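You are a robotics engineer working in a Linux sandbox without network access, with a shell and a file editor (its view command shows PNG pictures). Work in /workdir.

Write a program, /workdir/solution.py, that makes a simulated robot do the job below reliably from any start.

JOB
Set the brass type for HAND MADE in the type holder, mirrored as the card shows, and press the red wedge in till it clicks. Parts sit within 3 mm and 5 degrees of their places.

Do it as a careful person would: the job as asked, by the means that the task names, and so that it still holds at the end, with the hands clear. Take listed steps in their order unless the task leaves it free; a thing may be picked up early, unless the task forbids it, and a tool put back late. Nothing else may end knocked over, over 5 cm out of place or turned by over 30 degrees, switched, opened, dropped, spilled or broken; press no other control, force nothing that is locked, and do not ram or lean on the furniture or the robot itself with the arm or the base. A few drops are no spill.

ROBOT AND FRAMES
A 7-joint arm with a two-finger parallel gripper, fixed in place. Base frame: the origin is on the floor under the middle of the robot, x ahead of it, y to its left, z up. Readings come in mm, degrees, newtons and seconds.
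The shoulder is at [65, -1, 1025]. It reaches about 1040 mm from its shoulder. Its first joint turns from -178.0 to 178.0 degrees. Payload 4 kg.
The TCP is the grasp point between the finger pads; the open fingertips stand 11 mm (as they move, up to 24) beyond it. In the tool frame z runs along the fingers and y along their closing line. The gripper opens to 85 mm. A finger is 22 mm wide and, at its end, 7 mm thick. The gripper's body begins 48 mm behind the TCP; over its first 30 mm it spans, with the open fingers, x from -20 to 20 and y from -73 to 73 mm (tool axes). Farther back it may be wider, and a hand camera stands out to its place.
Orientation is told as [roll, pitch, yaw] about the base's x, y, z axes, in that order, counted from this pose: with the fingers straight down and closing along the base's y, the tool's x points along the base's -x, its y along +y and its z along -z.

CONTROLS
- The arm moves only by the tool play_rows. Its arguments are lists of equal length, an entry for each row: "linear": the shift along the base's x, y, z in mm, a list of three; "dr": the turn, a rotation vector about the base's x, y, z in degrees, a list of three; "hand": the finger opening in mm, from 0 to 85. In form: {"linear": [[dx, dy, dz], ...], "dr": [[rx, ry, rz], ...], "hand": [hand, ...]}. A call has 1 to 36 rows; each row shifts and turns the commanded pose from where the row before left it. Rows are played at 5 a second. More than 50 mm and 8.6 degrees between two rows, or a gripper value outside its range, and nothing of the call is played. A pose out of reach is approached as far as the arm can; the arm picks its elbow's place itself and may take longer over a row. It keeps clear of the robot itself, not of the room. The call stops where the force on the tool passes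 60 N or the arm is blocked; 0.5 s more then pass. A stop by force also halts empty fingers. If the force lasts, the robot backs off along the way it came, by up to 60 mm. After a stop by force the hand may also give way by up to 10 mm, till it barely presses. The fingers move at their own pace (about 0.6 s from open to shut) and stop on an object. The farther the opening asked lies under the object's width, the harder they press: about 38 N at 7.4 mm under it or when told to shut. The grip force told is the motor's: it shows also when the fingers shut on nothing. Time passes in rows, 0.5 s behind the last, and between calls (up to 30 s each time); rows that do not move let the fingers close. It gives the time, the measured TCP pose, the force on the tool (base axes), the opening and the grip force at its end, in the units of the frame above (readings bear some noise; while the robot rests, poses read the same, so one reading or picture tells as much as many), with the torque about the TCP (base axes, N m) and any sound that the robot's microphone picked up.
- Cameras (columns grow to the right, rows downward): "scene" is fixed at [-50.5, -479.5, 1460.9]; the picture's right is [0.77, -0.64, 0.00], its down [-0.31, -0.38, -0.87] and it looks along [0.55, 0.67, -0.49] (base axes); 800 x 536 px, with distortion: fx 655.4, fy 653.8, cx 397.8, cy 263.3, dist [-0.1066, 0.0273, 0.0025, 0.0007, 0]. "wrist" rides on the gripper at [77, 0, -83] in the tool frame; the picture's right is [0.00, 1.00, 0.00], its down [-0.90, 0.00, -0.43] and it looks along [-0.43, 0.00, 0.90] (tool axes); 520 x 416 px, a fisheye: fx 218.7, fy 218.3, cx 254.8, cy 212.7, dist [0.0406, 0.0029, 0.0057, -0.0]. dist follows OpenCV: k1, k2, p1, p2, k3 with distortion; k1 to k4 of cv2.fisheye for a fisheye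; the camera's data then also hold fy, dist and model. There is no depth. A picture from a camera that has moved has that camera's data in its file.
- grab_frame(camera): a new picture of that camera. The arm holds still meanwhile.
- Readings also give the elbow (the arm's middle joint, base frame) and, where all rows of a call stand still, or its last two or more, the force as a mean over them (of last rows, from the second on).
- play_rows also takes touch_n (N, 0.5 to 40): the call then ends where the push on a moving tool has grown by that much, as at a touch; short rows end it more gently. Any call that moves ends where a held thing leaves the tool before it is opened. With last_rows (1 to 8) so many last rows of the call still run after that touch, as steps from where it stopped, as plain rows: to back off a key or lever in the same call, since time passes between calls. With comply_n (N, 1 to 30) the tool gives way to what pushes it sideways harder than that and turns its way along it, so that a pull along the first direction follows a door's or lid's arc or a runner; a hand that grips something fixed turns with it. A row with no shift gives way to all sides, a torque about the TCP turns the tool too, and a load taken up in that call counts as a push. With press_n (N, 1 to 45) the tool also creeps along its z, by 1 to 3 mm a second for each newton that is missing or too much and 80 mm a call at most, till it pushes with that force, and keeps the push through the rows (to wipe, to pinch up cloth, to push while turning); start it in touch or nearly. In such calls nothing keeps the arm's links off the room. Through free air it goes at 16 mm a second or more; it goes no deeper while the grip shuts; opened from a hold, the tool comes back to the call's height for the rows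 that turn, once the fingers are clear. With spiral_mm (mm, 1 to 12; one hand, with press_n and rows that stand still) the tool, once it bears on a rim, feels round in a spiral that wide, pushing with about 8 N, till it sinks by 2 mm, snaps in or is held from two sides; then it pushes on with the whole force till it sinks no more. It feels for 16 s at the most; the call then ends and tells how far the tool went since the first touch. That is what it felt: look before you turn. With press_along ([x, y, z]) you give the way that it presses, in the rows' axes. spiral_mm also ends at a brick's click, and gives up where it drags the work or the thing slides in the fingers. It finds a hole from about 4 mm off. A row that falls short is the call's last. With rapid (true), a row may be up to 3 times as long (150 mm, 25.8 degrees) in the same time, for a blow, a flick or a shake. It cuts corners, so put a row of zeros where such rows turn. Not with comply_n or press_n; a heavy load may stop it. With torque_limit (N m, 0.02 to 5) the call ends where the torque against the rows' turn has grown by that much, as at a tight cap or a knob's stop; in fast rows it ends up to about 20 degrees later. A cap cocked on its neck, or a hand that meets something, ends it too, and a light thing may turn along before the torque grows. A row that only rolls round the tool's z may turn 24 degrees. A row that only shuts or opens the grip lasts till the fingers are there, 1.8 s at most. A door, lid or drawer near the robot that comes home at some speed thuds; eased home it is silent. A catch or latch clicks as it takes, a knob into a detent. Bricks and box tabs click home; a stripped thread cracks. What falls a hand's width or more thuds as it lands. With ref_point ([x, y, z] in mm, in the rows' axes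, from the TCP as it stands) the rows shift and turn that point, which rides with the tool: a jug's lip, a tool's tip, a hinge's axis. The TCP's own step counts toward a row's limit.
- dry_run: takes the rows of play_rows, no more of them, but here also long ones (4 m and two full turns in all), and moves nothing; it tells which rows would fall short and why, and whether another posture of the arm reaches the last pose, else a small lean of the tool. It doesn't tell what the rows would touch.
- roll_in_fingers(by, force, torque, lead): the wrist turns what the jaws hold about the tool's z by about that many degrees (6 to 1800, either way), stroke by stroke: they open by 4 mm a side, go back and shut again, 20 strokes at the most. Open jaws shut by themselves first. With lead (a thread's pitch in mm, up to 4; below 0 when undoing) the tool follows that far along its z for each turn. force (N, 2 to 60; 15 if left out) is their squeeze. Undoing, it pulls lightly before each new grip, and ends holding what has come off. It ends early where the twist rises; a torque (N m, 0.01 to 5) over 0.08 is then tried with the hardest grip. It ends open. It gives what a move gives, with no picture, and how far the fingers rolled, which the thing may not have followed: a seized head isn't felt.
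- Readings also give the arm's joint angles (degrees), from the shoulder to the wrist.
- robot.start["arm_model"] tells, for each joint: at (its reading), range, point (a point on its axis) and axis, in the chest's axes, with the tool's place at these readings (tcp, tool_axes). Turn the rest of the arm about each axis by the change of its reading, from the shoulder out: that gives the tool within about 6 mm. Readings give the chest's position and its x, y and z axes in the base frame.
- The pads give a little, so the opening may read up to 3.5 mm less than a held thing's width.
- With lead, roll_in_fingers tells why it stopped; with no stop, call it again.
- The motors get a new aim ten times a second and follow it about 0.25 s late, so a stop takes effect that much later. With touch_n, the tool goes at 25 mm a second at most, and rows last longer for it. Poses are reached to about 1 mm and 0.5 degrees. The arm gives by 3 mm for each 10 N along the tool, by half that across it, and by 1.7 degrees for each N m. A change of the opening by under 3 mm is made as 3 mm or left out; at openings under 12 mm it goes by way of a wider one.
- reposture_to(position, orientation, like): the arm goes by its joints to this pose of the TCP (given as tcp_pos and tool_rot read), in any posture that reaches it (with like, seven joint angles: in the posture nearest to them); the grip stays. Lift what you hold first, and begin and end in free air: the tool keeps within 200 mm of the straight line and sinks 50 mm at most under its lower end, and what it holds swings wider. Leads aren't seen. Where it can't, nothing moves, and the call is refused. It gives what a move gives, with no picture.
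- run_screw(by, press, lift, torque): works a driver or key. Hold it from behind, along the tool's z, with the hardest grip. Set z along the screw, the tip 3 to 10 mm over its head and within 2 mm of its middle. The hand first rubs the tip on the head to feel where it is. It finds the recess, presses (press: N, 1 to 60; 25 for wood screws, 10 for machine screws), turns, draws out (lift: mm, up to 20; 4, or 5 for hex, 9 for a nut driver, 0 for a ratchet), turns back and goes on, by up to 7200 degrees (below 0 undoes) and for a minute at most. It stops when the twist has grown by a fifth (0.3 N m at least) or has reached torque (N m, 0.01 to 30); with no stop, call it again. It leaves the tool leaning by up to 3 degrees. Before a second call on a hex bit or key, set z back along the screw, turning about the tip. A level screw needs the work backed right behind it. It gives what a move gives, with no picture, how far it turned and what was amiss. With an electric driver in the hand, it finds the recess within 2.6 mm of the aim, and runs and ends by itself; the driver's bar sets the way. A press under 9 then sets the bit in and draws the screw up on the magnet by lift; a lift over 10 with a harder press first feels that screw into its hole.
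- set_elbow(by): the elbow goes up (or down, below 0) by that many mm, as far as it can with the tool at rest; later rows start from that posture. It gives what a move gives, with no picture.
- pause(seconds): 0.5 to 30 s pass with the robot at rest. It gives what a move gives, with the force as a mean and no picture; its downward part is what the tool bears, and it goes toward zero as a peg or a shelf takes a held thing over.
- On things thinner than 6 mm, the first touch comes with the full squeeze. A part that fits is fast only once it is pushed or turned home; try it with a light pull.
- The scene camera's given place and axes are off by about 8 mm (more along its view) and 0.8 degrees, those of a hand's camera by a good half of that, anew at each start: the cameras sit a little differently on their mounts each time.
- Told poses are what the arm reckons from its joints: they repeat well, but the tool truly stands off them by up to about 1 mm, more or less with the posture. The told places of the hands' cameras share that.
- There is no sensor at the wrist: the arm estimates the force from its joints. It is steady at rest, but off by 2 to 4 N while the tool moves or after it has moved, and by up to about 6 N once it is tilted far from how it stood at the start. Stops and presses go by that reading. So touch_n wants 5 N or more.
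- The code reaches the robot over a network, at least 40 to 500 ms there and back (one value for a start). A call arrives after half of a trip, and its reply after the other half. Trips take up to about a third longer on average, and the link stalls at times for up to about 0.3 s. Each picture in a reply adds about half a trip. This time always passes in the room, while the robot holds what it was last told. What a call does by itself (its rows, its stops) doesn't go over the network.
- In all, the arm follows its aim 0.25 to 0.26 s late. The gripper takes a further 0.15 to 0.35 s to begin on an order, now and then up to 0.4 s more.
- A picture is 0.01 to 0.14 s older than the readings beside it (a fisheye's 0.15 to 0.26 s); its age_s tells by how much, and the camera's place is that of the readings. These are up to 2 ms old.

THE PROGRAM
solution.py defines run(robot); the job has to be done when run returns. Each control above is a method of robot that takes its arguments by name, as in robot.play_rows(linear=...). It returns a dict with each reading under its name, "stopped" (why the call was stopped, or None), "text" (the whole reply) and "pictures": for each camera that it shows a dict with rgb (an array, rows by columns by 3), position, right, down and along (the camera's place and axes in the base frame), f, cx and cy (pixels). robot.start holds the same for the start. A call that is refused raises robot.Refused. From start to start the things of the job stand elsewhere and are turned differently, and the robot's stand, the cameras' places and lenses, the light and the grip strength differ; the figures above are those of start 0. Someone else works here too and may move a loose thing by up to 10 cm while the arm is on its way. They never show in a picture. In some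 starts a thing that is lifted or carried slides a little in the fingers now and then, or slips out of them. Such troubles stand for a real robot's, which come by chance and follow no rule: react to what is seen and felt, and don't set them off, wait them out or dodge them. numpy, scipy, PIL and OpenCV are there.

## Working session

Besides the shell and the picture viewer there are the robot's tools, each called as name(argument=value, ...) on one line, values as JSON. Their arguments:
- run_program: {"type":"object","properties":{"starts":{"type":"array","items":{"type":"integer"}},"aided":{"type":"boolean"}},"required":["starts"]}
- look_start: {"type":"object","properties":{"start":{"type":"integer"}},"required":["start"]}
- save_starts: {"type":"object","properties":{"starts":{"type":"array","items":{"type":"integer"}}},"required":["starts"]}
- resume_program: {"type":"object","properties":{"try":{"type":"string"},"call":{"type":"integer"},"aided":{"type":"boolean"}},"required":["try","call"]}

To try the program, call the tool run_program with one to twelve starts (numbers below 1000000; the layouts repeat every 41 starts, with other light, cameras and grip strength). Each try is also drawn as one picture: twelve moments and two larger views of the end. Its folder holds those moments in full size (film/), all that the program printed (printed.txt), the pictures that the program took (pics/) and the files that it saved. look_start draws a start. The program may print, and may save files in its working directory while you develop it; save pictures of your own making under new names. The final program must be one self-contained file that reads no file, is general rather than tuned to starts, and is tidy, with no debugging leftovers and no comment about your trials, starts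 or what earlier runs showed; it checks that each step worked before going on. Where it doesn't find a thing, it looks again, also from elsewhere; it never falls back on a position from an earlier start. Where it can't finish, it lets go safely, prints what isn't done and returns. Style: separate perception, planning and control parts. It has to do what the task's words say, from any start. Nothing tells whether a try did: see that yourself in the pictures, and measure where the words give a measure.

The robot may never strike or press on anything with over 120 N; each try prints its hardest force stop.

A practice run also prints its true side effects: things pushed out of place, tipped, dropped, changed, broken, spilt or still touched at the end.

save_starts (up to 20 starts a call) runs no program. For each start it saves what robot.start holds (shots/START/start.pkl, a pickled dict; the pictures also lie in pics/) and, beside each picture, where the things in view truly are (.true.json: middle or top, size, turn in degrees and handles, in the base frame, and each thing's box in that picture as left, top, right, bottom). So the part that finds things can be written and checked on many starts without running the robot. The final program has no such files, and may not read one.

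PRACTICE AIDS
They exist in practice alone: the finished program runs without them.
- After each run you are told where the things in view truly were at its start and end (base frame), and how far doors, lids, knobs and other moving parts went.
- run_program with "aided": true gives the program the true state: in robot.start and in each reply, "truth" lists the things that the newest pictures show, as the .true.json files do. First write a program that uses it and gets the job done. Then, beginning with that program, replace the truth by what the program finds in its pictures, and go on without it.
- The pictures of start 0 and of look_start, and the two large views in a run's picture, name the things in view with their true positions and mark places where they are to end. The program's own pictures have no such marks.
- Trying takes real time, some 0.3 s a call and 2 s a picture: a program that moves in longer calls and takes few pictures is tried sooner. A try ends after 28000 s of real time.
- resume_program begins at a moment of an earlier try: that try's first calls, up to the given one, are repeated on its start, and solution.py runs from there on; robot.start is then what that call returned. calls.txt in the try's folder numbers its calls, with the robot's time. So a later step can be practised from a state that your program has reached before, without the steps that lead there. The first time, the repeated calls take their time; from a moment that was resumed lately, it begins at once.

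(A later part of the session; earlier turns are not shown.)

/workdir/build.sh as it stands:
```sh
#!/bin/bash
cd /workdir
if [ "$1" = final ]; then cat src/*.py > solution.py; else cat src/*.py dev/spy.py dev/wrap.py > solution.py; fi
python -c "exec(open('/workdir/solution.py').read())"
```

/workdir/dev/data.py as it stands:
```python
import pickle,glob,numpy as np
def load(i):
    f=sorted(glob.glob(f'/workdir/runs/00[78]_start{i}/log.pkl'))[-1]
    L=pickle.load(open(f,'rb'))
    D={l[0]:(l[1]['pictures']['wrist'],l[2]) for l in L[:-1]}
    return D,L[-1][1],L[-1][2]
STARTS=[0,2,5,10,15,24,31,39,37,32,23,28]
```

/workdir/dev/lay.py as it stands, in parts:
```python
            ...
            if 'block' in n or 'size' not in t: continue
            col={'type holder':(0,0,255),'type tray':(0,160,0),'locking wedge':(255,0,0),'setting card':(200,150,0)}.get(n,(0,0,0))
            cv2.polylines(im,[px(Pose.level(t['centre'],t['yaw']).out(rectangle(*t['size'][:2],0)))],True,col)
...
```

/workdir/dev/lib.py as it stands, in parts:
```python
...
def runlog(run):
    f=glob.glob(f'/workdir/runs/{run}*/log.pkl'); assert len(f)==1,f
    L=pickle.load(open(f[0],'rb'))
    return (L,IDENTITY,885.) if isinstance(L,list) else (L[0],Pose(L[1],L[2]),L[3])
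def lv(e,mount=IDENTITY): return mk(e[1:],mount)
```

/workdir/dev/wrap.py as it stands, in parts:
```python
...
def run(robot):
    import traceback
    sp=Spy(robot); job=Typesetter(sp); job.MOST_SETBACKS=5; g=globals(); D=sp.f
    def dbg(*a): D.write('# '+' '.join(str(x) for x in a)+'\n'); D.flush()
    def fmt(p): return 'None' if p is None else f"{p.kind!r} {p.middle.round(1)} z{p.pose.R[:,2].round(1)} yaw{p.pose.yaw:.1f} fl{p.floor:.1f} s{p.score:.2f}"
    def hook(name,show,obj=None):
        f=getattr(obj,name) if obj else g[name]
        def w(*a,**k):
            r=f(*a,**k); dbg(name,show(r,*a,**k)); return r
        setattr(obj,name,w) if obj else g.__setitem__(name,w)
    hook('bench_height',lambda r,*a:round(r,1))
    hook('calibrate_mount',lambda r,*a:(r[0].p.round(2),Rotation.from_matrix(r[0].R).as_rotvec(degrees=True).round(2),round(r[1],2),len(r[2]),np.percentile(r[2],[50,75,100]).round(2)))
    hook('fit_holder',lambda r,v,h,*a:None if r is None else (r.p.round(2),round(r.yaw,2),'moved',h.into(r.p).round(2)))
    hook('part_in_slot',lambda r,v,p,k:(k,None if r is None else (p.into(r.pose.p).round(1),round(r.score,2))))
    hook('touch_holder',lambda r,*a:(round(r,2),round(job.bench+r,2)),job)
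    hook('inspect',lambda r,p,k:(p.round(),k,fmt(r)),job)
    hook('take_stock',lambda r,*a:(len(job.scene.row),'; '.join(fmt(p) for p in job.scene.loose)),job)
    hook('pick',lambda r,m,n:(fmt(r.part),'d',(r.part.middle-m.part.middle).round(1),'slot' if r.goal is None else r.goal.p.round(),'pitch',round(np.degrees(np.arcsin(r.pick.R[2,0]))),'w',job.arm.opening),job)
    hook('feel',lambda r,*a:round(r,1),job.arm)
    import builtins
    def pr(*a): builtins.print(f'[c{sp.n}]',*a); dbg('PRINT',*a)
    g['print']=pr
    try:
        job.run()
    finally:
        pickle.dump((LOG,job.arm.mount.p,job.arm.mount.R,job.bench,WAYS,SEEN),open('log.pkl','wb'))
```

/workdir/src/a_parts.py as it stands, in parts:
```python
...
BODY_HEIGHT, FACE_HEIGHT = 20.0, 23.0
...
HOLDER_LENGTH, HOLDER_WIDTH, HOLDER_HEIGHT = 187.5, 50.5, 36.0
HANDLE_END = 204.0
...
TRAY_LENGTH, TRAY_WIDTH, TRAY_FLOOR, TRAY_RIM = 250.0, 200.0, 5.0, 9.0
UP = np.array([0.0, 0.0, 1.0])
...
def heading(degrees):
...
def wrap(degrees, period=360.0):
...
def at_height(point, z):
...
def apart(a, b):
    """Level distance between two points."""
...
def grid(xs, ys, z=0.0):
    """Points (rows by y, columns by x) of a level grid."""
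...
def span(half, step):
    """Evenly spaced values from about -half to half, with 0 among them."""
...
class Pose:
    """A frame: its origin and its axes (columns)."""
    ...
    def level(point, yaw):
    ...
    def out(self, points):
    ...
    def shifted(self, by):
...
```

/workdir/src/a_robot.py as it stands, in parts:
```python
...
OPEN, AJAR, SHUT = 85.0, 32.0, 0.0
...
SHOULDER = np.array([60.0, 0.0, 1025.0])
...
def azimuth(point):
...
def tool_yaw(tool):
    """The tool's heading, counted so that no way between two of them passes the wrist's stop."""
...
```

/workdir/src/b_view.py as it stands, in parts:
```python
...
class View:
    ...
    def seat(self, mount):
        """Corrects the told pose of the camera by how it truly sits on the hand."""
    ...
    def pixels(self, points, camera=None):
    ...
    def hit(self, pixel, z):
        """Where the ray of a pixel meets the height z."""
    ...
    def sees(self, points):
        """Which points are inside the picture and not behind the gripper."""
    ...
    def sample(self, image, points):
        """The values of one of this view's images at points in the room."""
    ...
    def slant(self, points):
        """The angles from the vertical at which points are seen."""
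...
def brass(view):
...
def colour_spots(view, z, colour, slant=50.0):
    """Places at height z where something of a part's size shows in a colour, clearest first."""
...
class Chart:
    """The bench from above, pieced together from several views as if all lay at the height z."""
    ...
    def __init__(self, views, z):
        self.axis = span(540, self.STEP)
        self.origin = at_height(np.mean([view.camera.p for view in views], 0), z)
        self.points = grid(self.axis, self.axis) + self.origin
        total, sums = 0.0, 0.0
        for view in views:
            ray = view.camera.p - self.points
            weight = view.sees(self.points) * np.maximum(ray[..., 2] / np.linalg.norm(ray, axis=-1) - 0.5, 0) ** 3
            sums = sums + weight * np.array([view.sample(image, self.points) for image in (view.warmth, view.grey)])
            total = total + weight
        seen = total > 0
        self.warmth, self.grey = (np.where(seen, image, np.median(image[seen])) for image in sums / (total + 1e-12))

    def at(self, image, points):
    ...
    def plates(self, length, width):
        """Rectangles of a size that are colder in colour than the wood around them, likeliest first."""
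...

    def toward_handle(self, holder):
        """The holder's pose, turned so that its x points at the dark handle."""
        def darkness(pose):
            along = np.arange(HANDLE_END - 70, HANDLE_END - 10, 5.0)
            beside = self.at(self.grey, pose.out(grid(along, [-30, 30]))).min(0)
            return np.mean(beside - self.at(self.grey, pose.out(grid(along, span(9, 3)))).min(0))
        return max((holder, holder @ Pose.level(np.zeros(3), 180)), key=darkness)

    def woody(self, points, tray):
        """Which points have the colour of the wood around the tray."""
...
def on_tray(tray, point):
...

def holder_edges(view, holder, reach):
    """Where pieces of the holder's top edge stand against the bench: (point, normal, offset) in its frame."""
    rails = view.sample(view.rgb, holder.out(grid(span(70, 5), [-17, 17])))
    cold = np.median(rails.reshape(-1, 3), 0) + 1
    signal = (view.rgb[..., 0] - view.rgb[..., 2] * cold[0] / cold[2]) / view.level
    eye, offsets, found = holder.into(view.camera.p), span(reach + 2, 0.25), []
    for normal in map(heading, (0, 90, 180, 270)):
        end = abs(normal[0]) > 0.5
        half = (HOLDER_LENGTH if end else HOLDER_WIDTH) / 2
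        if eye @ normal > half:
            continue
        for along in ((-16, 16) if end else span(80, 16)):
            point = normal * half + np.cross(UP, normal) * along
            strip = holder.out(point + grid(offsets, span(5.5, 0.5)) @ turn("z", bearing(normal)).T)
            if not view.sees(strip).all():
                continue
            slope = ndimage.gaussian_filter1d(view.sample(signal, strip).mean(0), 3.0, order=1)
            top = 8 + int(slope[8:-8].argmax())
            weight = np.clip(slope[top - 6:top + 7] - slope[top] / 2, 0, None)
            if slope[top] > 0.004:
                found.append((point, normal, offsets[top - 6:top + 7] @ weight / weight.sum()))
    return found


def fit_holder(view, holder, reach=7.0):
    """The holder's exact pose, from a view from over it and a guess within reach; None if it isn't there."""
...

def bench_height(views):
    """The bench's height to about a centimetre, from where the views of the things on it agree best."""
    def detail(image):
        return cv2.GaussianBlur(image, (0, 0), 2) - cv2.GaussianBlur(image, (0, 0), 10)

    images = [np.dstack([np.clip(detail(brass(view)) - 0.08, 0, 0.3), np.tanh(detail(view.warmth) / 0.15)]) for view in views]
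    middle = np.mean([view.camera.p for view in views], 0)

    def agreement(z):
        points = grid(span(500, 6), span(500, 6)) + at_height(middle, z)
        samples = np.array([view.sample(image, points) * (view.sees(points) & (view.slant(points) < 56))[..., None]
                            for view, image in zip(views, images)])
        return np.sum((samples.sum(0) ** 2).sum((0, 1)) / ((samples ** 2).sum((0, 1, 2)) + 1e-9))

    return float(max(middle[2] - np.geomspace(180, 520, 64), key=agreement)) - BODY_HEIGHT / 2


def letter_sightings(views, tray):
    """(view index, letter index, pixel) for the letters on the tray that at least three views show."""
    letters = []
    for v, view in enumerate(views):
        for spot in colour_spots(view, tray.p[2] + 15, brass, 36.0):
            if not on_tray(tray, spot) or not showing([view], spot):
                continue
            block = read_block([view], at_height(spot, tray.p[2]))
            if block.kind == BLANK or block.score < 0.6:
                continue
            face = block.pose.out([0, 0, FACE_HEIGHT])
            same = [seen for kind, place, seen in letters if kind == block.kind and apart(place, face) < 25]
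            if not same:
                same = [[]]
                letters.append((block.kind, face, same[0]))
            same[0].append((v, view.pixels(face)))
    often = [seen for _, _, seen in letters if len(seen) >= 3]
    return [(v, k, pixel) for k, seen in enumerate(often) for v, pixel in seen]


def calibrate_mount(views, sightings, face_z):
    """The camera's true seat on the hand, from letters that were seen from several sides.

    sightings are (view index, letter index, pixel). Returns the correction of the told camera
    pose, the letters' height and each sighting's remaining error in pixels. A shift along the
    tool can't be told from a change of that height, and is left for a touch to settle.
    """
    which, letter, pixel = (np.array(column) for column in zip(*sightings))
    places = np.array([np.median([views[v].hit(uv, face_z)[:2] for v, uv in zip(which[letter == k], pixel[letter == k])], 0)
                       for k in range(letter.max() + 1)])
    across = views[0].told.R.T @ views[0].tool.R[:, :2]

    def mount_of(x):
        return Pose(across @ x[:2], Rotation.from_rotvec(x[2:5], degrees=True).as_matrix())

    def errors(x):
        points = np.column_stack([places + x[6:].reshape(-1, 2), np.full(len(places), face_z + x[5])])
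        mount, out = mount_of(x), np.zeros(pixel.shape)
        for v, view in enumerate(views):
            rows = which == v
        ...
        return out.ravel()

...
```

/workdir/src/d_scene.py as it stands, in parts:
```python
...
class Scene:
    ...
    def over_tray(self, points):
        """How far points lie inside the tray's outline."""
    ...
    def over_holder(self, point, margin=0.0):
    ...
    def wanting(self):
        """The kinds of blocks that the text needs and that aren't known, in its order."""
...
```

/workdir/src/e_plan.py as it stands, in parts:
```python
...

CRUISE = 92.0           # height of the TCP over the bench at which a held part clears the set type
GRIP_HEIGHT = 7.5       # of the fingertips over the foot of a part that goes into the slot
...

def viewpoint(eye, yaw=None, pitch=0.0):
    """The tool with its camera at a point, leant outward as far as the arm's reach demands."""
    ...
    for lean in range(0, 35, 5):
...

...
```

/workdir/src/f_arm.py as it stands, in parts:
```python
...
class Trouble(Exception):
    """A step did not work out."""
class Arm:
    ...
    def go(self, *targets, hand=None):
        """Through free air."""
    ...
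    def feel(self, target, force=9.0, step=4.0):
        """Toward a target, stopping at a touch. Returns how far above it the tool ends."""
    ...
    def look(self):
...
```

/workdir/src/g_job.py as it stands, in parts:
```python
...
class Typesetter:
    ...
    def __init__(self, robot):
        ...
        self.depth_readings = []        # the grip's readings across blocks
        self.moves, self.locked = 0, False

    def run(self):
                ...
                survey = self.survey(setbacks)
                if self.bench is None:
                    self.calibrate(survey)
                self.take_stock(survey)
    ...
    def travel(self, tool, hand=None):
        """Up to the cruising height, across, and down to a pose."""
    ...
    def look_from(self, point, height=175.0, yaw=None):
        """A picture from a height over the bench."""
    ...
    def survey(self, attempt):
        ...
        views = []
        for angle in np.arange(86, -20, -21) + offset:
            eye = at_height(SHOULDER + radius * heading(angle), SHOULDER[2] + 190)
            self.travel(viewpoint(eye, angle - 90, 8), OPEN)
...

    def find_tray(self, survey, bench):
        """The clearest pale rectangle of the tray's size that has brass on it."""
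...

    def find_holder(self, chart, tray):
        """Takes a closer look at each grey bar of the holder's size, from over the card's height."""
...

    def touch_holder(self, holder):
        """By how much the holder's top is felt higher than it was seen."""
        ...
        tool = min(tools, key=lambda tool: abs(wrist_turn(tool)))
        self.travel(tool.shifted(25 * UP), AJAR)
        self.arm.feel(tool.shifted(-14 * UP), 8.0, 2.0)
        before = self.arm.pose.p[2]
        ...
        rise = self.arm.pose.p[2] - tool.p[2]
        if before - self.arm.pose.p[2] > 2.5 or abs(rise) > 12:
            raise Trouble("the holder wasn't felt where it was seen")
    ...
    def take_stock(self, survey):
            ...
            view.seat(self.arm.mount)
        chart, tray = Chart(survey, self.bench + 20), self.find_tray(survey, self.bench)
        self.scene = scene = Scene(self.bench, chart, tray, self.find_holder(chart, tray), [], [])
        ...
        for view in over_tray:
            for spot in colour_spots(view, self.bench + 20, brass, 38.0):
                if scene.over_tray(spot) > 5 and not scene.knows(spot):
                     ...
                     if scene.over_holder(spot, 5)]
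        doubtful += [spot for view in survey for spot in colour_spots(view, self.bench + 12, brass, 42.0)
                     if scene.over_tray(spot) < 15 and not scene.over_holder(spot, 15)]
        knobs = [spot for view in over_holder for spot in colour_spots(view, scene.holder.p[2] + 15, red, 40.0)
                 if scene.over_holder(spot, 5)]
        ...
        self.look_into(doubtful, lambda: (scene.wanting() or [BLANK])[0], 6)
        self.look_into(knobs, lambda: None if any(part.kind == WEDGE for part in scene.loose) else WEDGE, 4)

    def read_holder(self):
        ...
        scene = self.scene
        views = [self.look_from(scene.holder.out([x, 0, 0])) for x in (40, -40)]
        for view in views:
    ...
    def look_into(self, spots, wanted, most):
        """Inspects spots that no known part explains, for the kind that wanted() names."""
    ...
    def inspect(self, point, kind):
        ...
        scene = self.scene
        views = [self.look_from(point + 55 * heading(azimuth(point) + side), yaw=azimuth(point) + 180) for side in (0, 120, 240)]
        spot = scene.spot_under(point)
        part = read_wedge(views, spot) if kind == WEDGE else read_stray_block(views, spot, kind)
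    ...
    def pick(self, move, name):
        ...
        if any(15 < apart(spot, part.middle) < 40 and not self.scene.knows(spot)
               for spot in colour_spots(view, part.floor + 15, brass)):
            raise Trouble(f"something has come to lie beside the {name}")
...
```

View /workdir/pics/m.png

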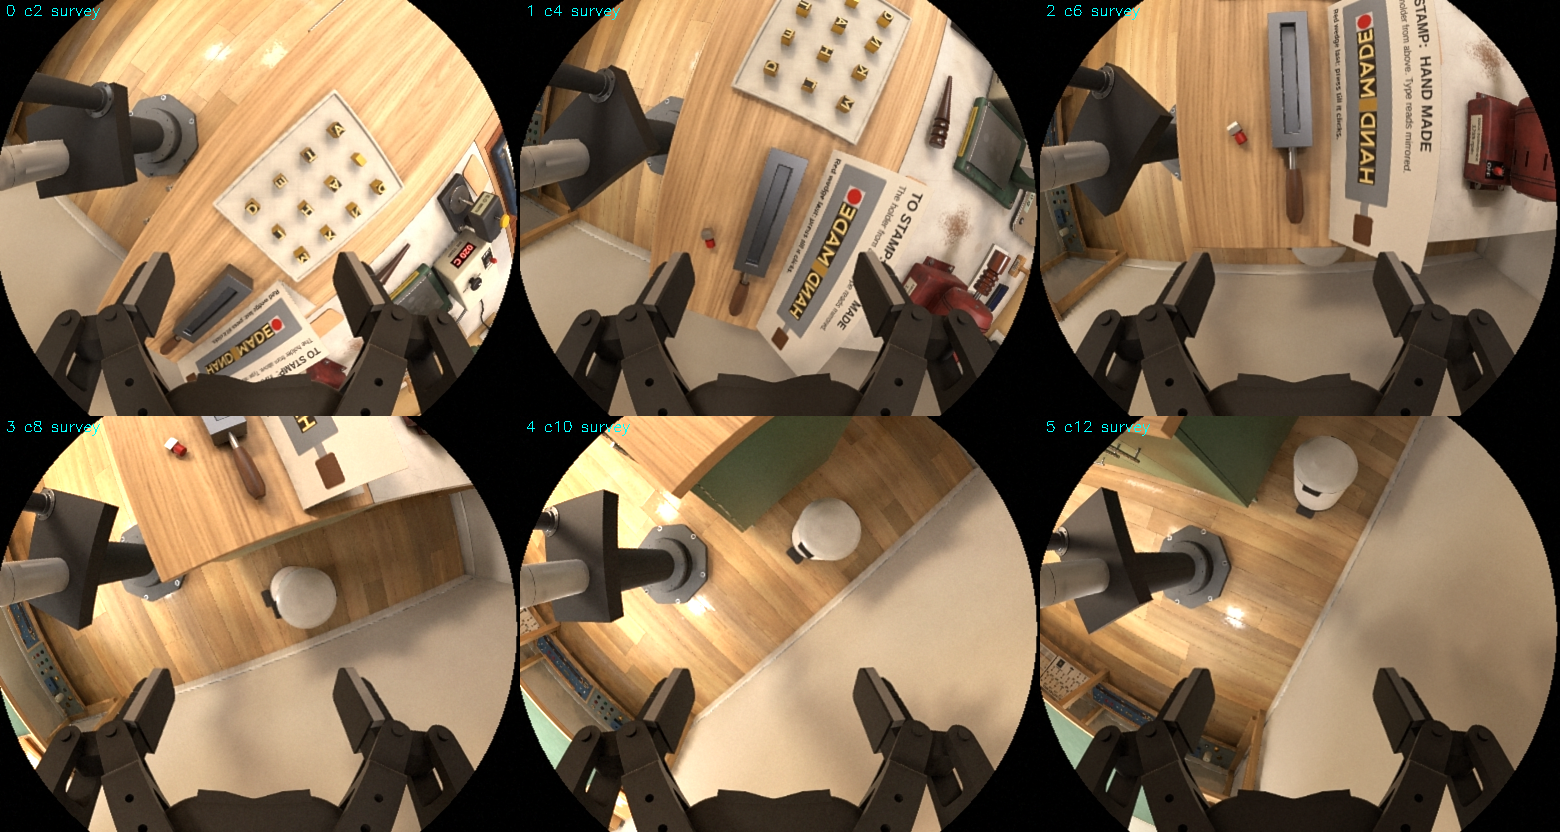

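```bash
cd /workdir && for r in 5 10 15; do grep -E '^# (bench|calib|touch|PRINT|inspect)' runs/016_start$r/trace.txt | cut -c1-200; done; grep -n "out of reach" runs/016_start10/trace.txt | cut -c1-200; cat > dev/t4.py <<'E'
from lib import *
import time
def curve(views):
    def detail(image):
        return cv2.GaussianBlur(image, (0, 0), 2) - cv2.GaussianBlur(image, (0, 0), 10)
    images = [np.dstack([np.clip(detail(brass(view)) - 0.08, 0, 0.3), np.tanh(detail(view.warmth) / 0.15)]) for view in views]
    def agreement(z):
        radius,angle=np.meshgrid(np.arange(330,800,6.),np.arange(-10,100,0.6))
        points=at_height(SHOULDER,z)+np.stack([radius*np.cos(np.radians(angle)),radius*np.sin(np.radians(angle)),0*angle],-1)
        samples = np.array([view.sample(image, points) * (view.sees(points) & (view.slant(points) < 56))[..., None]
                            for view, image in zip(views, images)])
        return (samples.sum(0) ** 2).sum((0, 1)) / ((samples ** 2).sum((0, 1, 2)) + 1e-9)-1
    zs=views[0].camera.p[2]-np.geomspace(180,520,64)
    A=np.array([agreement(z) for z in zs]); out=[]
    for a in (A[:,0],A[:,1],A.sum(1)):
        pk=[k for k in np.argsort(-a) if 0<k<63 and a[k]>=a[k-1] and a[k]>=a[k+1]][:2]
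        out.append(' '.join(f'{zs[k]:.0f}:{a[k]:.2f}' for k in pk))
    return ' | '.join(out)
for r in ('016_start2','016_start5','016_start10','016_start15'):
    L=runlog(r)[0]
    sv=[e for e in L if 'survey' in e[0]]
    for k in range(0,min(len(sv),24),6):
        t=time.time(); print(r,curve([lv(e) for e in sv[k:k+5]]),round(time.time()-t,1))
E
sed -i 's#runs/{run}\*/log.pkl#runs/{run}/log.pkl" ) or glob.glob(f"/workdir/runs/{run}*/log.pkl#; ' dev/lib.py; sed -i "s#f=glob.glob(f'/workdir/runs/{run}/log.pkl\" ) or glob.glob(f\"/workdir/runs/{run}\*/log.pkl')#f=glob.glob(f'/workdir/runs/{run}/log.pkl') or glob.glob(f'/workdir/runs/{run}*/log.pkl')#" dev/lib.py; python dev/t4.py
```

```text
# bench_height 718.8
# PRINT Setback: a pose was out of reach.
# PRINT Setback: a pose was out of reach.
# PRINT Setback: a pose was out of reach.
# PRINT Setback: a pose was out of reach.
# PRINT Setback: a pose was out of reach.
# PRINT Not finished: of 'HAND MADE', '' is set; the wedge is not locked.
# bench_height 726.8
# PRINT Setback: a pose was out of reach.
# bench_height 880.7
# calibrate_mount (array([-1.07, -4.9 , -2.34]), array([-0.09, -0.26,  0.44]), np.float64(911.73), 57, array([0.23, 0.32, 0.73]))
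# touch_holder (np.float64(1.43), np.float64(885.16))
# inspect (array([194., 555., 905.]), ' ', 'None')
# inspect (array([241., 641., 895.]), 'wedge', "'wedge' [239.3 632.3 893.2] z[0.3 1.  0. ] yaw75.5 fl885.2 s0.87")
# inspect (array([139., 629., 898.]), 'wedge', "'wedge' [139.5 629.7 898.2] z[-1.  0.  0.] yaw178.8 fl890.2 s0.89")
# inspect (array([139., 629., 906.]), 'wedge', "'wedge' [138.3 629.4 905.7] z[0. 0. 1.] yaw47.1 fl890.2 s0.87")
# PRINT The type is set and the wedge has clicked in.
# bench_height 891.3
# calibrate_mount (array([2.1 , 0.98, 0.47]), array([-0.24,  0.17,  0.19]), np.float64(918.27), 54, array([0.12, 0.18, 0.52]))
# touch_holder (np.float64(-4.81), np.float64(885.46))
# inspect (array([257., 446., 905.]), ' ', 'None')
# inspect (array([293., 540., 905.]), ' ', 'None')
# inspect (array([336.,  56., 897.]), ' ', 'None')
# inspect (array([690., 182., 897.]), ' ', 'None')
# inspect (array([306., 288., 895.]), 'wedge', "'wedge' [309.4 295.4 893.5] z[-0.2 -1.   0. ] yaw-104.0 fl885.5 s0.93")
# inspect (array([277., 425., 898.]), 'wedge', "'wedge' [277.2 424.  898.5] z[-1.   0.1  0. ] yaw175.2 fl890.5 s0.92")
# inspect (array([277., 425., 906.]), 'wedge', "'wedge' [277.6 423.2 906. ] z[0. 0. 1.] yaw20.2 fl890.5 s0.86")
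# PRINT The type is set and the wedge has clicked in.
14:13 play_rows go<calibrate n24 d[ 292.5  838.5 -222.7] r[ -8. -30.  89.] h85 {} | clock: 25.3; tcp_pos: [767.6, 424.6, 946.2]; tool_rot: [20.7, -10.0, -39.6]; ft_force: [1.3, 0.0, 0.3]; moment: [-0.
15:# PRINT Setback: a pose was out of reach.
016_start2 906:0.67 945:0.34 | 906:0.53 987:0.06 | 906:1.21 703:0.21 1.6
016_start2 906:0.74 729:0.27 | 906:0.60 737:0.12 | 906:1.35 729:0.38 1.6
016_start2 906:0.64 945:0.34 | 901:0.49 712:0.06 | 906:1.12 720:0.19 1.8
016_start2 901:0.69 991:0.27 | 906:0.60 753:0.09 | 906:1.28 991:0.31 1.7
016_start5 885:0.59 790:0.24 | 890:0.57 811:0.09 | 890:1.15 728:0.28 1.7
016_start10 890:0.60 935:0.39 | 895:0.59 728:0.07 | 895:1.19 728:0.21 1.7
016_start10 891:0.63 932:0.50 | 897:0.66 769:0.10 | 891:1.28 776:0.20 1.9
016_start15 900:0.86 940:0.44 | 905:0.75 774:0.17 | 900:1.59 849:0.50 1.6
```

```bash
cd /workdir && python - <<'E'
p='src/b_view.py'; s=open(p).read()
a=s.index('def bench_height(views):'); b=s.index('def letter_sightings')
s=s[:a]+'''def bench_height(views):
    """The bench's height to about a centimetre, from where the views of the things on it agree best."""
    def detail(image):
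        return cv2.GaussianBlur(image, (0, 0), 2) - cv2.GaussianBlur(image, (0, 0), 10)

    images = [np.dstack([np.clip(detail(brass(view)) - 0.08, 0, 0.3), np.tanh(detail(view.warmth) / 0.15)]) for view in views]
    angles = [azimuth(view.camera.p) for view in views]
    rays = np.array([heading(angle) for angle in np.arange(min(angles) - 12, max(angles) + 12, 0.6)])
    ring = rays * np.arange(330.0, 800.0, 6.0)[:, None, None]

    def agreement(z):
        points = ring + at_height(SHOULDER, z)
        samples = np.array([view.sample(image, points) * (view.sees(points) & (view.slant(points) < 56))[..., None]
                            for view, image in zip(views, images)])
        return np.sum((samples.sum(0) ** 2).sum((0, 1)) / ((samples ** 2).sum((0, 1, 2)) + 1e-9))

    return float(max(views[0].camera.p[2] - np.geomspace(200, 460, 56), key=agreement)) - BODY_HEIGHT / 2


'''+s[b:]
a=s.index('def calibrate_mount')
s=s[:a]+'''def calibrate_mount(views, sightings, face_z, z_known=False):
    """The camera's true seat on the hand, from letters that were seen from several sides.

    sightings are (view index, letter index, pixel). Returns the correction of the told camera
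    pose, the letters' height and each sighting's remaining error in pixels. A shift along the
    tool can hardly be told from a change of that height, unless a touch has made it known.
    """
    which, letter, pixel = (np.array(column) for column in zip(*sightings))
    places = np.array([np.median([views[v].hit(uv, face_z)[:2] for v, uv in zip(which[letter == k], pixel[letter == k])], 0)
                       for k in range(letter.max() + 1)])

    def mount_of(x):
        return Pose(x[:3], Rotation.from_rotvec(x[3:6], degrees=True).as_matrix())

    def errors(x):
        points = np.column_stack([places + x[7:].reshape(-1, 2), np.full(len(places), face_z + x[6])])
        mount, out = mount_of(x), np.zeros(pixel.shape)
        for v, view in enumerate(views):
            rows = which == v
            out[rows] = view.pixels(points[letter[rows]], view.told @ mount) - pixel[rows]
        return out

    def misfit(x):
        return np.concatenate([errors(x).ravel(), 0.05 * x[:3], [20.0 * z_known * x[6]]])

    x = least_squares(misfit, np.zeros(7 + places.size)).x
    x = least_squares(misfit, x, loss="soft_l1", f_scale=0.4).x
    return mount_of(x), face_z + x[6], np.linalg.norm(errors(x), axis=1)
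'''
s=s.replace("colour_spots(view, tray.p[2] + 15, brass, 36.0)","colour_spots(view, tray.p[2] + 11, brass, 40.0)")
open(p,'w').write(s)
E
cat > dev/t6.py <<'E'
from lib import *
for r in sys.argv[1:]:
    L,m,b=runlog(r)
    cal=[k for k,e in enumerate(L) if e[0].endswith('look<calibrate')]
    for k in cal[::6]:
        V=[lv(e) for e in L[k:k+6]]
        if len(V)<6 or V[0].camera.p[2]<1050: continue
        T=[t for e in L[:k] for t in e[3] if t['name']=='type tray'][-1]
        tray=Pose.level(at_height(T['centre'],V[0].camera.p[2]-220),T['yaw'])
        S=letter_sightings(V,tray)
        print(r,'leans',[round(np.degrees(np.arccos(-v.tool.R[2,2]))) for v in V],len(S))
        for z,kn in ((tray.p[2]+23,False),(913,True)):
            M,f,e=calibrate_mount(V,S,z,kn)
            print('  ',M.p.round(2),Rotation.from_matrix(M.R).as_rotvec(degrees=True).round(2),round(f,2),np.percentile(e,[50,75,100]).round(2))
        B=[t for t in L[k][3] if 'letter' in t['name']]
        for v,view in enumerate(V):
            view.seat(M); d=[]
            for vv,_,px in S:
                if vv==v:
                    h=view.hit(px,913); t=min(B,key=lambda t:apart(t['centre'],h)); d.append((h-t['centre'])[:2])
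            print('     ',len(d),np.median(d,0).round(2),end='')
        print()
E
python dev/t6.py 016_start2 016_start10 016_start15 015
```

```text
(no output)
```

```bash
cd /workdir && sed -i "s/e\[0\].endswith('look<calibrate')/e[0].endswith(' calibrate')/" dev/t6.py && python dev/t6.py 016_start2 016_start10 016_start15 015
```

```text
016_start2 leans [10, 0, 0, 0, 0, 5] 55
   [ 0.34  0.38 10.37] [-0.59  0.09  0.27] 913.43 [0.2  0.26 0.38]
   [ 0.37  0.21 10.75] [-0.58  0.08  0.27] 913.0 [0.2  0.26 0.41]
      10 [0.83 0.02]      8 [ 0.97 -0.03]      9 [0.68 0.14]      11 [0.71 0.1 ]      9 [1.08 0.06]      8 [0.86 0.16]
016_start10 leans [0, 0, 0, 0, 0, 0] 60
   [ -0.94  -0.66 -11.08] [-0.08 -0.28  0.41] 921.46 [0.24 0.3  0.57]
   [-0.98 -4.33 -3.45] [-0.09 -0.27  0.41] 913.0 [0.25 0.31 0.6 ]
      11 [-0.27 -0.14]      9 [-0.04 -0.4 ]      8 [-0.41  0.22]      11 [-0.52  0.12]      10 [-0.26 -0.26]      11 [-0.57 -0.17]
016_start15 leans [0, 0, 0, 0, 0, 0] 58
   [2.24 0.57 1.24] [-0.25  0.13  0.16] 917.35 [0.13 0.19 0.54]
   [ 2.23 -1.31  5.16] [-0.26  0.13  0.16] 913.0 [0.13 0.19 0.54]
      11 [0.34 0.2 ]      9 [0.32 0.18]      9 [0.33 0.18]      11 [0.21 0.3 ]      8 [0.41 0.03]      10 [0.32 0.28]
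015 leans [0, 0, 0, 0, 0, 0] 59
   [-3.74 -1.12  6.09] [0.25 0.21 0.13] 905.96 [0.18 0.28 0.71]
   [-3.77  1.92 -0.24] [0.26 0.22 0.14] 913.0 [0.2  0.29 0.73]
      11 [-0.34 -0.69]      8 [-0.35 -0.72]      9 [-0.33 -0.81]      11 [-0.52 -0.47]      10 [-0.1  -0.84]      10 [-0.32 -0.55]
```

```bash
cd /workdir && python - <<'E'
p='src/b_view.py'; s=open(p).read()
s=s.replace("0.05 * x[:3]","0.15 * x[:3]").replace('''x = least_squares(misfit, x, loss="soft_l1", f_scale=0.4).x''','''x = least_squares(misfit, x, loss="cauchy", f_scale=0.8).x''')
s=s.replace('''    def toward_handle(self, holder):
        """The holder's pose, turned so that its x points at the dark handle."""
        def darkness(pose):
            along = np.arange(HANDLE_END - 70, HANDLE_END - 10, 5.0)
            beside = self.at(self.grey, pose.out(grid(along, [-30, 30]))).min(0)
            return np.mean(beside - self.at(self.grey, pose.out(grid(along, span(9, 3)))).min(0))
        return max((holder, holder @ Pose.level(np.zeros(3), 180)), key=darkness)

''','')
s=s.replace('''            sums = sums + weight * np.array([view.sample(image, self.points) for image in (view.warmth, view.grey)])
            total = total + weight
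        seen = total > 0
        self.warmth, self.grey = (np.where(seen, image, np.median(image[seen])) for image in sums / (total + 1e-12))
''','''            sums, total = sums + weight * view.sample(view.warmth, self.points), total + weight
        warmth = sums / (total + 1e-12)
        self.warmth = np.where(total > 0, warmth, np.median(warmth[total > 0]))
''')
s=s.replace('''def holder_edges(view''','''def toward_handle(view, holder):
    """The holder's pose, turned so that its x points at the dark handle."""
    def darkness(pose):
        along = np.arange(HANDLE_END - 70, HANDLE_END - 15, 5.0)
        beside = view.sample(view.grey, pose.out(grid(along, [-24, 24], -HOLDER_HEIGHT / 2))).max(0)
        on = view.sample(view.grey, pose.out(grid(along, span(6, 2), -HOLDER_HEIGHT / 2)))
        return np.min(1 - np.median(on, 0) / beside)

    return max((holder, holder @ Pose.level(np.zeros(3), 180)), key=darkness)


def holder_edges(view''')
open(p,'w').write(s)

p='src/g_job.py'; s=open(p).read()
s=s.replace("np.arange(86, -20, -21)","np.arange(86, 0, -21)")
a=s.index('    def find_tray('); b=s.index('    def touch_holder(')
s=s[:a]+'''    def find_tray(self, survey):
        """The clearest pale rectangle of the tray's size that has brass on it."""
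        spots = [spot for view in survey for spot in colour_spots(view, self.bench + 15, brass)]
        for tray in Chart(survey, self.bench + TRAY_FLOOR).plates(TRAY_LENGTH, TRAY_WIDTH):
            if in_work_area(tray.p) and sum(on_tray(tray, spot) for spot in spots) >= 3:
                return tray
        raise Trouble("the tray wasn't found")

    def find_holder(self, chart, tray):
        """Takes a closer look at each grey bar of the holder's size, from over the card's height."""
        guesses = chart.plates(HOLDER_LENGTH, HOLDER_WIDTH)
        if self.scene:
            guesses.insert(1, self.scene.holder)
        for guess in guesses:
            if in_work_area(guess.p) and not on_tray(tray, guess.p):
                guess = Pose(at_height(guess.p, self.bench + HOLDER_HEIGHT), guess.R)
                view = self.look_from(guess.p, 250, across(guess))
                holder = fit_holder(view, guess, 14.0)
                if holder:
                    return toward_handle(view, holder)
        raise Trouble("the holder wasn't found")

    def calibrate(self, survey):
        """Finds how the camera sits on the hand, from the letters on the tray, and the bench's height."""
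        self.bench = bench_height(survey)
        tray = self.find_tray(survey)
        views = self.look_around(tray)
        sightings = letter_sightings(views, tray)
        if len(sightings) < 20:
            raise Trouble("too few letters were read on the tray")
        mount, face_z, errors = calibrate_mount(views, sightings, tray.p[2] + FACE_HEIGHT)
        if np.percentile(errors, 75) > 0.7 or np.linalg.norm(mount.p) > 25:
            raise Trouble("the pictures of the tray don't agree")
        self.arm.mount, self.bench = mount, face_z - FACE_HEIGHT - TRAY_FLOOR
        for view in survey:
            view.seat(mount)
        rise = self.touch_holder(self.find_holder(Chart(survey, self.bench + 20), tray))
        self.arm.mount, _, _ = calibrate_mount(views, sightings, face_z + rise, z_known=True)
        self.bench += rise
        self.calibrated = True

    def look_around(self, tray):
        """Pictures of the tray with the hand turned several ways; the way down to it is felt."""
        stations = ((120, 0, 185), (60, -45, 225), (0, -70, 195), (0, 70, 225), (-60, 45, 190), (-120, 0, 200))
        tools = [viewpoint(at_height(tray.out([along, 0, 0]), self.bench + height), azimuth(tray.p) + 180 + side)
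                 for side, along, height in stations]
        above = viewpoint(at_height(tray.p, SURVEY_HEIGHT), tool_yaw(tools[0]))
        self.arm.go(above, hand=OPEN)
        if self.arm.feel(tools[0], 12.0, 8.0) > 5.0:
            self.arm.go(above)
            raise Trouble("the bench is higher than it looked")
        views = []
        for tool in tools:
            self.arm.go(tool)
            views.append(self.arm.look())
        return views

'''+s[b:]
s=s.replace('''        self.travel(tool.shifted(25 * UP), AJAR)
        self.arm.feel(tool.shifted(-14 * UP), 8.0, 2.0)''','''        self.travel(tool.shifted(32 * UP), AJAR)
        self.arm.feel(tool.shifted(-28 * UP), 8.0, 2.0)''').replace("abs(rise) > 12","abs(rise) > 22")
s=s.replace("self.find_tray(survey, self.bench)","self.find_tray(survey)")
s=s.replace("                if self.bench is None:\n                    self.calibrate","                if not self.calibrated:\n                    self.calibrate")
s=s.replace("self.moves, self.locked = 0, False","self.moves, self.calibrated, self.locked = 0, False, False")
s=s.replace("SHOULDER[2] + 190)","SURVEY_HEIGHT)")
s=s.replace("colour_spots(view, self.bench + 20, brass, 38.0)","colour_spots(view, self.bench + 15, brass, 40.0)")
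s=s.replace('''        doubtful += [spot for view in survey for spot in colour_spots(view, self.bench + 12, brass, 42.0)
                     if scene.over_tray(spot) < 15 and not scene.over_holder(spot, 15)]
''','''        astray = [spot for view in survey for spot in colour_spots(view, self.bench + 10, brass, 42.0)
                  if scene.over_tray(spot) < 15 and not scene.over_holder(spot, 15)]
''')
s=s.replace('''        self.look_into(knobs,''','''        self.look_into(astray, lambda: (scene.wanting() or [None])[0], 6)
        self.look_into(knobs,''')
s=s.replace('''        views = [self.look_from(point + 55 * heading(azimuth(point) + side), yaw=azimuth(point) + 180) for side in (0, 120, 240)]
''','''        height = 175 if on_tray(scene.tray, point) or scene.over_holder(point, 30) else 215
        views = [self.look_from(point + 55 * heading(azimuth(point) + side), height, azimuth(point) + 180)
                 for side in (0, 120, 240)]
''')
s=s.replace("views = [self.look_from(scene.holder.out([x, 0, 0])) for x in (40, -40)]","views = [self.look_from(scene.holder.out([x, 0, 0]), yaw=across(scene.holder)) for x in (40, -40)]")
s=s.replace("for spot in colour_spots(view, part.floor + 15, brass)):","for spot in colour_spots(view, part.floor + 10, brass)):")
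open(p,'w').write(s)

p='src/e_plan.py'; s=open(p).read()
s=s.replace('''def viewpoint(eye''','''def in_work_area(point):
    return 250 < apart(point, SHOULDER) < 760


def across(holder):
    """The heading across the holder that points more toward the robot."""
    return azimuth(holder.p) + 180 + wrap(holder.yaw + 90 - azimuth(holder.p), 180)


def viewpoint(eye''')
s=s.replace('''CRUISE = 92.0 ''','''SURVEY_HEIGHT = SHOULDER[2] + 190   # of the camera while the bench's height isn't known
CRUISE = 92.0 ''')
open(p,'w').write(s)
p='dev/wrap.py'; s=open(p).read()
s=s.replace("hook('calibrate_mount',lambda r,*a:","hook('calibrate_mount',lambda r,*a,**k:")
open(p,'w').write(s)
E
./build.sh; cat > dev/t7.py <<'E'
from lib import *
for r in ['015','016_start10','016_start15']:
    L,m,b=runlog(r)
    for e in L:
        if 'find_holder' in e[0]:
            h=[t for t in e[3] if t['name']=='type holder']
            if not h: continue
            h=h[0]; H=Pose.level(at_height(np.array(h['centre'])-53.5*heading(h['yaw']),921),h['yaw']); view=lv(e,m)
            def darkness(pose):
                along = np.arange(HANDLE_END - 70, HANDLE_END - 15, 5.0)
                beside = view.sample(view.grey, pose.out(grid(along, [-24, 24], -HOLDER_HEIGHT / 2))).max(0)
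                on = view.sample(view.grey, pose.out(grid(along, span(6, 2), -HOLDER_HEIGHT / 2)))
                return (1 - np.median(on, 0) / beside).round(2)
            print(r,darkness(H),darkness(H@Pose.level(np.zeros(3),180)))
E
python dev/t7.py
```

```text
015 [0.54 0.55 0.54 0.54 0.52 0.53 0.54 0.56 0.55 0.56 0.57] [0.14 0.15 0.13 0.11 0.08 0.06 0.06 0.12 0.3  0.52 0.27]
015 [0.53 0.55 0.54 0.54 0.54 0.54 0.54 0.52 0.51 0.54 0.59] [0.14 0.14 0.11 0.12 0.09 0.08 0.06 0.12 0.3  0.51 0.2 ]
015 [0.71 0.72 0.57 0.54 0.55 0.55 0.54 0.5  0.47 0.51 0.53] [ 0.1   0.09  0.12  0.17  0.17  0.19  0.12  0.1   0.03 -0.01 -0.08]
015 [ 0.03  0.02  0.03 -0.02 -0.06  0.02  0.07  0.13  0.17  0.11  0.13] [0.76 0.83 0.81 0.76 0.56 0.48 0.53 0.77 0.86 0.83 0.79]
015 [0.87 0.91 0.95 0.71 0.14 0.27 0.58 0.75 0.68 0.64 0.67] [ 0.55  0.49  0.61  0.16  0.05  0.01 -0.07 -0.06  0.05  0.59  0.82]
015 [0.53 0.51 0.53 0.53 0.52 0.53 0.56 0.54 0.54 0.57 0.57] [0.14 0.13 0.13 0.11 0.09 0.06 0.07 0.14 0.32 0.52 0.27]
016_start10 [0.54 0.56 0.57 0.59 0.56 0.56 0.57 0.58 0.6  0.6  0.61] [0.01 0.   0.04 0.1  0.36 0.49 0.41 0.35 0.62 0.77 0.06]
016_start10 [0.53 0.55 0.57 0.58 0.56 0.56 0.57 0.56 0.6  0.59 0.61] [0.01 0.   0.04 0.14 0.33 0.52 0.44 0.37 0.6  0.71 0.04]
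016_start15 [0.57 0.54 0.49 0.49 0.48 0.46 0.46 0.43 0.45 0.46 0.47] [0.09 0.08 0.06 0.05 0.06 0.06 0.06 0.04 0.08 0.29 0.19]
016_start15 [0.54 0.52 0.48 0.48 0.48 0.46 0.44 0.43 0.46 0.46 0.48] [0.08 0.09 0.07 0.04 0.01 0.04 0.06 0.04 0.07 0.26 0.14]
```

run_program(starts=[2,5,22,32], aided=true)

```text
start 2: the program ran to its end; ended at 460 s after 243 calls; force stops 0; side effects: none; picture: runs/017_start2/film.png
truly, at the start (base frame, mm): type holder middle [415.0, 390.0, 903.0], turned -44.0 degrees; letter h type block middle [197.0, 598.0, 902.0], turned -47.0 degrees; letter a type block middle [85.0, 644.0, 902.0], turned 134.0 degrees; letter n type block middle [205.0, 675.0, 902.0], turned -54.0 degrees; letter d type block middle [189.0, 521.0, 902.0], turned -48.0 degrees; blank type block middle [127.0, 680.0, 900.0], turned -45.0 degrees; letter m type block middle [275.0, 593.0, 902.0], turned -53.0 degrees; letter a type block middle [162.0, 639.0, 902.0], turned -46.0 degrees; letter d type block middle [170.0, 717.0, 902.0], turned 127.0 degrees; letter e type block middle [154.0, 562.0, 902.0], turned 38.0 degrees; locking wedge middle [374.0, 323.0, 893.0], turned -16.0 degrees; letter l type block middle [232.0, 557.0, 902.0], turned 132.0 degrees; setting card middle [493.0, 465.0, 945.0], turned -45.0 degrees; letter t type block middle [119.0, 603.0, 902.0], turned -53.0 degrees; letter k type block middle [240.0, 634.0, 902.0], turned -46.0 degrees; type tray middle [180.0, 619.0, 889.0], turned -50.0 degrees
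truly, at the end (base frame, mm): type holder middle [415.0, 390.0, 903.0], turned -44.0 degrees; letter h type block middle [425.0, 380.0, 923.0], turned 136.0 degrees; letter a type block middle [414.0, 391.0, 923.0], turned -44.0 degrees; letter n type block middle [403.0, 402.0, 923.0], turned 136.0 degrees; letter d type block middle [392.0, 412.0, 923.0], turned -44.0 degrees; blank type block middle [383.0, 421.0, 921.0], turned 136.0 degrees; letter m type block middle [372.0, 431.0, 923.0], turned -44.0 degrees; letter a type block middle [360.0, 443.0, 923.0], turned -44.0 degrees; letter d type block middle [349.0, 454.0, 923.0], turned -44.0 degrees; letter e type block middle [338.0, 463.0, 923.0], turned -44.0 degrees; locking wedge middle [327.0, 474.0, 927.0], turned 136.0 degrees; letter l type block middle [232.0, 557.0, 902.0], turned 132.0 degrees; setting card middle [493.0, 465.0, 945.0], turned -45.0 degrees; letter k type block middle [240.0, 634.0, 902.0], turned -46.0 degrees; letter t type block middle [119.0, 603.0, 902.0], turned -53.0 degrees; type tray middle [180.0, 619.0, 889.0], turned -50.0 degrees
truly, parts that move: burnisher switch turns from 0 (shut) to 50 (open) degrees: -0 at the start, -0 to -0 on the way, -0 at the end; burnishing wheel turns from 0 (shut) to 360 (open) degrees: 0 at the start, 0 to 0 on the way, 0 at the end; hot stamping press ram slides from 0 (shut) to 65 (open) mm: -0 at the start, -0 to -0 on the way, -0 at the end; gauge lift key slides from 0 (shut) to 16 (open) mm: -0 at the start, -0 to -0 on the way, -0 at the end
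[c242] The type is set and the wedge has clicked in.

start 5: the program ran to its end; ended at 541 s after 287 calls; force stops 0; side effects: none; picture: runs/017_start5/film.png
truly, at the start (base frame, mm): type holder middle [388.0, 326.0, 903.0], turned -71.0 degrees; letter h type block middle [179.0, 603.0, 902.0], turned -42.0 degrees; letter a type block middle [63.0, 639.0, 902.0], turned 139.0 degrees; letter n type block middle [180.0, 681.0, 902.0], turned -49.0 degrees; letter d type block middle [178.0, 526.0, 902.0], turned -43.0 degrees; blank type block middle [102.0, 679.0, 900.0], turned -40.0 degrees; letter m type block middle [257.0, 605.0, 902.0], turned -48.0 degrees; letter a type block middle [141.0, 641.0, 902.0], turned -41.0 degrees; letter d type block middle [142.0, 719.0, 902.0], turned 132.0 degrees; letter e type block middle [140.0, 563.0, 902.0], turned 43.0 degrees; locking wedge middle [230.0, 434.0, 893.0], turned 11.0 degrees; letter l type block middle [217.0, 565.0, 902.0], turned 137.0 degrees; letter t type block middle [101.0, 601.0, 902.0], turned -48.0 degrees; type tray middle [160.0, 622.0, 889.0], turned -45.0 degrees; letter k type block middle [218.0, 643.0, 902.0], turned -41.0 degrees
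truly, at the end (base frame, mm): type holder middle [388.0, 326.0, 903.0], turned -71.0 degrees; letter h type block middle [393.0, 312.0, 923.0], turned 109.0 degrees; letter a type block middle [388.0, 327.0, 923.0], turned -71.0 degrees; letter n type block middle [383.0, 341.0, 923.0], turned 109.0 degrees; letter d type block middle [378.0, 356.0, 923.0], turned -71.0 degrees; blank type block middle [374.0, 368.0, 921.0], turned 109.0 degrees; letter m type block middle [369.0, 382.0, 923.0], turned -71.0 degrees; letter a type block middle [363.0, 398.0, 923.0], turned -71.0 degrees; letter d type block middle [358.0, 412.0, 923.0], turned -71.0 degrees; letter e type block middle [353.0, 425.0, 923.0], turned -71.0 degrees; locking wedge middle [348.0, 441.0, 927.0], turned 110.0 degrees; letter l type block middle [218.0, 564.0, 902.0], turned 137.0 degrees; setting card middle [493.0, 464.0, 945.0], turned -45.0 degrees; letter t type block middle [102.0, 600.0, 902.0], turned -48.0 degrees; type tray middle [160.0, 621.0, 889.0], turned -45.0 degrees; letter k type block middle [219.0, 642.0, 902.0], turned -41.0 degrees
truly, parts that move: burnisher switch turns from 0 (shut) to 50 (open) degrees: -0 at the start, -0 to -0 on the way, -0 at the end; burnishing wheel turns from 0 (shut) to 360 (open) degrees: 0 at the start, 0 to 0 on the way, 0 at the end; gauge lift key slides from 0 (shut) to 16 (open) mm: -0 at the start, -0 to -0 on the way, -0 at the end; hot stamping press ram slides from 0 (shut) to 65 (open) mm: -0 at the start, -0 to -0 on the way, -0 at the end; gauge foot slides from 0 (shut) to 16 (open) mm: -0 at the start, -0 to -0 on the way, -0 at the end
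[c48] Setback: the letter H isn't where it was.
[c286] The type is set and the wedge has clicked in.

start 22: the program ran to its end; ended at 488 s after 273 calls; force stops 0; side effects: none; picture: runs/017_start22/film.png
truly, at the start (base frame, mm): type holder middle [540.0, 309.0, 903.0], turned -43.0 degrees; letter h type block middle [326.0, 580.0, 902.0], turned -37.0 degrees; letter a type block middle [208.0, 608.0, 902.0], turned 144.0 degrees; letter n type block middle [321.0, 658.0, 902.0], turned -44.0 degrees; letter d type block middle [331.0, 503.0, 902.0], turned -38.0 degrees; blank type block middle [244.0, 650.0, 900.0], turned -35.0 degrees; letter m type block middle [404.0, 588.0, 902.0], turned -43.0 degrees; letter a type block middle [285.0, 615.0, 902.0], turned -36.0 degrees; letter d type block middle [280.0, 693.0, 902.0], turned 137.0 degrees; letter e type block middle [290.0, 538.0, 902.0], turned 48.0 degrees; locking wedge middle [419.0, 267.0, 893.0], turned -85.0 degrees; letter t type block middle [249.0, 573.0, 902.0], turned -43.0 degrees; type tray middle [306.0, 598.0, 889.0], turned -40.0 degrees; letter l type block middle [367.0, 546.0, 902.0], turned 142.0 degrees
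truly, at the end (base frame, mm): type holder middle [540.0, 309.0, 903.0], turned -43.0 degrees; letter h type block middle [551.0, 299.0, 923.0], turned -43.0 degrees; letter a type block middle [539.0, 309.0, 923.0], turned -43.0 degrees; letter n type block middle [528.0, 320.0, 923.0], turned -43.0 degrees; letter d type block middle [517.0, 330.0, 923.0], turned -43.0 degrees; blank type block middle [508.0, 339.0, 921.0], turned 137.0 degrees; letter m type block middle [497.0, 349.0, 923.0], turned -43.0 degrees; letter a type block middle [484.0, 360.0, 923.0], turned -43.0 degrees; letter d type block middle [473.0, 371.0, 923.0], turned -43.0 degrees; letter e type block middle [462.0, 380.0, 923.0], turned -43.0 degrees; locking wedge middle [451.0, 391.0, 927.0], turned 137.0 degrees; letter l type block middle [368.0, 543.0, 902.0], turned 141.0 degrees; setting card middle [623.0, 406.0, 945.0], turned -47.0 degrees; letter t type block middle [249.0, 571.0, 902.0], turned -44.0 degrees; type tray middle [306.0, 596.0, 889.0], turned -41.0 degrees; letter k type block middle [363.0, 621.0, 902.0], turned -37.0 degrees
truly, parts that move: gauge lift key slides from 0 (shut) to 16 (open) mm: -0 at the start, -0 to -0 on the way, -0 at the end; hot stamping press ram slides from 0 (shut) to 65 (open) mm: -0 at the start, -0 to -0 on the way, -0 at the end; hot stamping press lever turns from 0 (shut) to 90 (open) degrees: -0 at the start, -0 to -0 on the way, -0 at the end; gauge foot slides from 0 (shut) to 16 (open) mm: -0 at the start, -0 to -0 on the way, -0 at the end; burnisher switch turns from 0 (shut) to 50 (open) degrees: -0 at the start, -0 to -0 on the way, -0 at the end; burnishing wheel turns from 0 (shut) to 360 (open) degrees: 0 at the start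, 0 to 0 on the way, 0 at the end
[c272] The type is set and the wedge has clicked in.

start 32: the program ran to its end; ended at 456 s after 259 calls; force stops 0; side effects: none; picture: runs/017_start32/film.png
truly, at the start (base frame, mm): type holder middle [416.0, 414.0, 903.0], turned -40.0 degrees; letter h type block middle [216.0, 625.0, 902.0], turned -39.0 degrees; letter a type block middle [98.0, 656.0, 902.0], turned 142.0 degrees; letter n type block middle [213.0, 702.0, 902.0], turned -46.0 degrees; letter d type block middle [218.0, 547.0, 902.0], turned -40.0 degrees; blank type block middle [136.0, 697.0, 900.0], turned -37.0 degrees; letter m type block middle [293.0, 630.0, 902.0], turned -45.0 degrees; letter a type block middle [176.0, 661.0, 902.0], turned -38.0 degrees; letter d type block middle [173.0, 739.0, 902.0], turned 135.0 degrees; letter e type block middle [178.0, 583.0, 902.0], turned 46.0 degrees; locking wedge middle [286.0, 408.0, 893.0], turned 126.0 degrees; letter t type block middle [138.0, 619.0, 902.0], turned -45.0 degrees
truly, at the end (base frame, mm): type holder middle [416.0, 414.0, 903.0], turned -40.0 degrees; letter h type block middle [427.0, 404.0, 923.0], turned -40.0 degrees; letter a type block middle [416.0, 415.0, 923.0], turned -40.0 degrees; letter n type block middle [404.0, 425.0, 923.0], turned -40.0 degrees; letter d type block middle [392.0, 434.0, 923.0], turned -40.0 degrees; blank type block middle [382.0, 442.0, 921.0], turned 140.0 degrees; letter m type block middle [371.0, 452.0, 923.0], turned -40.0 degrees; letter a type block middle [358.0, 463.0, 923.0], turned -40.0 degrees; letter d type block middle [346.0, 473.0, 923.0], turned -40.0 degrees; letter e type block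 middle [335.0, 482.0, 923.0], turned -40.0 degrees; locking wedge middle [323.0, 492.0, 927.0], turned 140.0 degrees; letter l type block middle [256.0, 589.0, 902.0], turned 140.0 degrees; letter t type block middle [138.0, 620.0, 902.0], turned -45.0 degrees; setting card middle [528.0, 500.0, 945.0], turned -45.0 degrees; type tray middle [196.0, 643.0, 889.0], turned -42.0 degrees; letter k type block middle [253.0, 666.0, 902.0], turned -38.0 degrees
truly, parts that move: burnisher switch turns from 0 (shut) to 50 (open) degrees: -0 at the start, -0 to -0 on the way, -0 at the end; hot stamping press ram slides from 0 (shut) to 65 (open) mm: -0 at the start, -0 to -0 on the way, -0 at the end; gauge lift key slides from 0 (shut) to 16 (open) mm: -0 at the start, -0 to -0 on the way, -0 at the end; gauge foot slides from 0 (shut) to 16 (open) mm: -0 at the start, -0 to -0 on the way, -0 at the end
[c258] The type is set and the wedge has clicked in.
```

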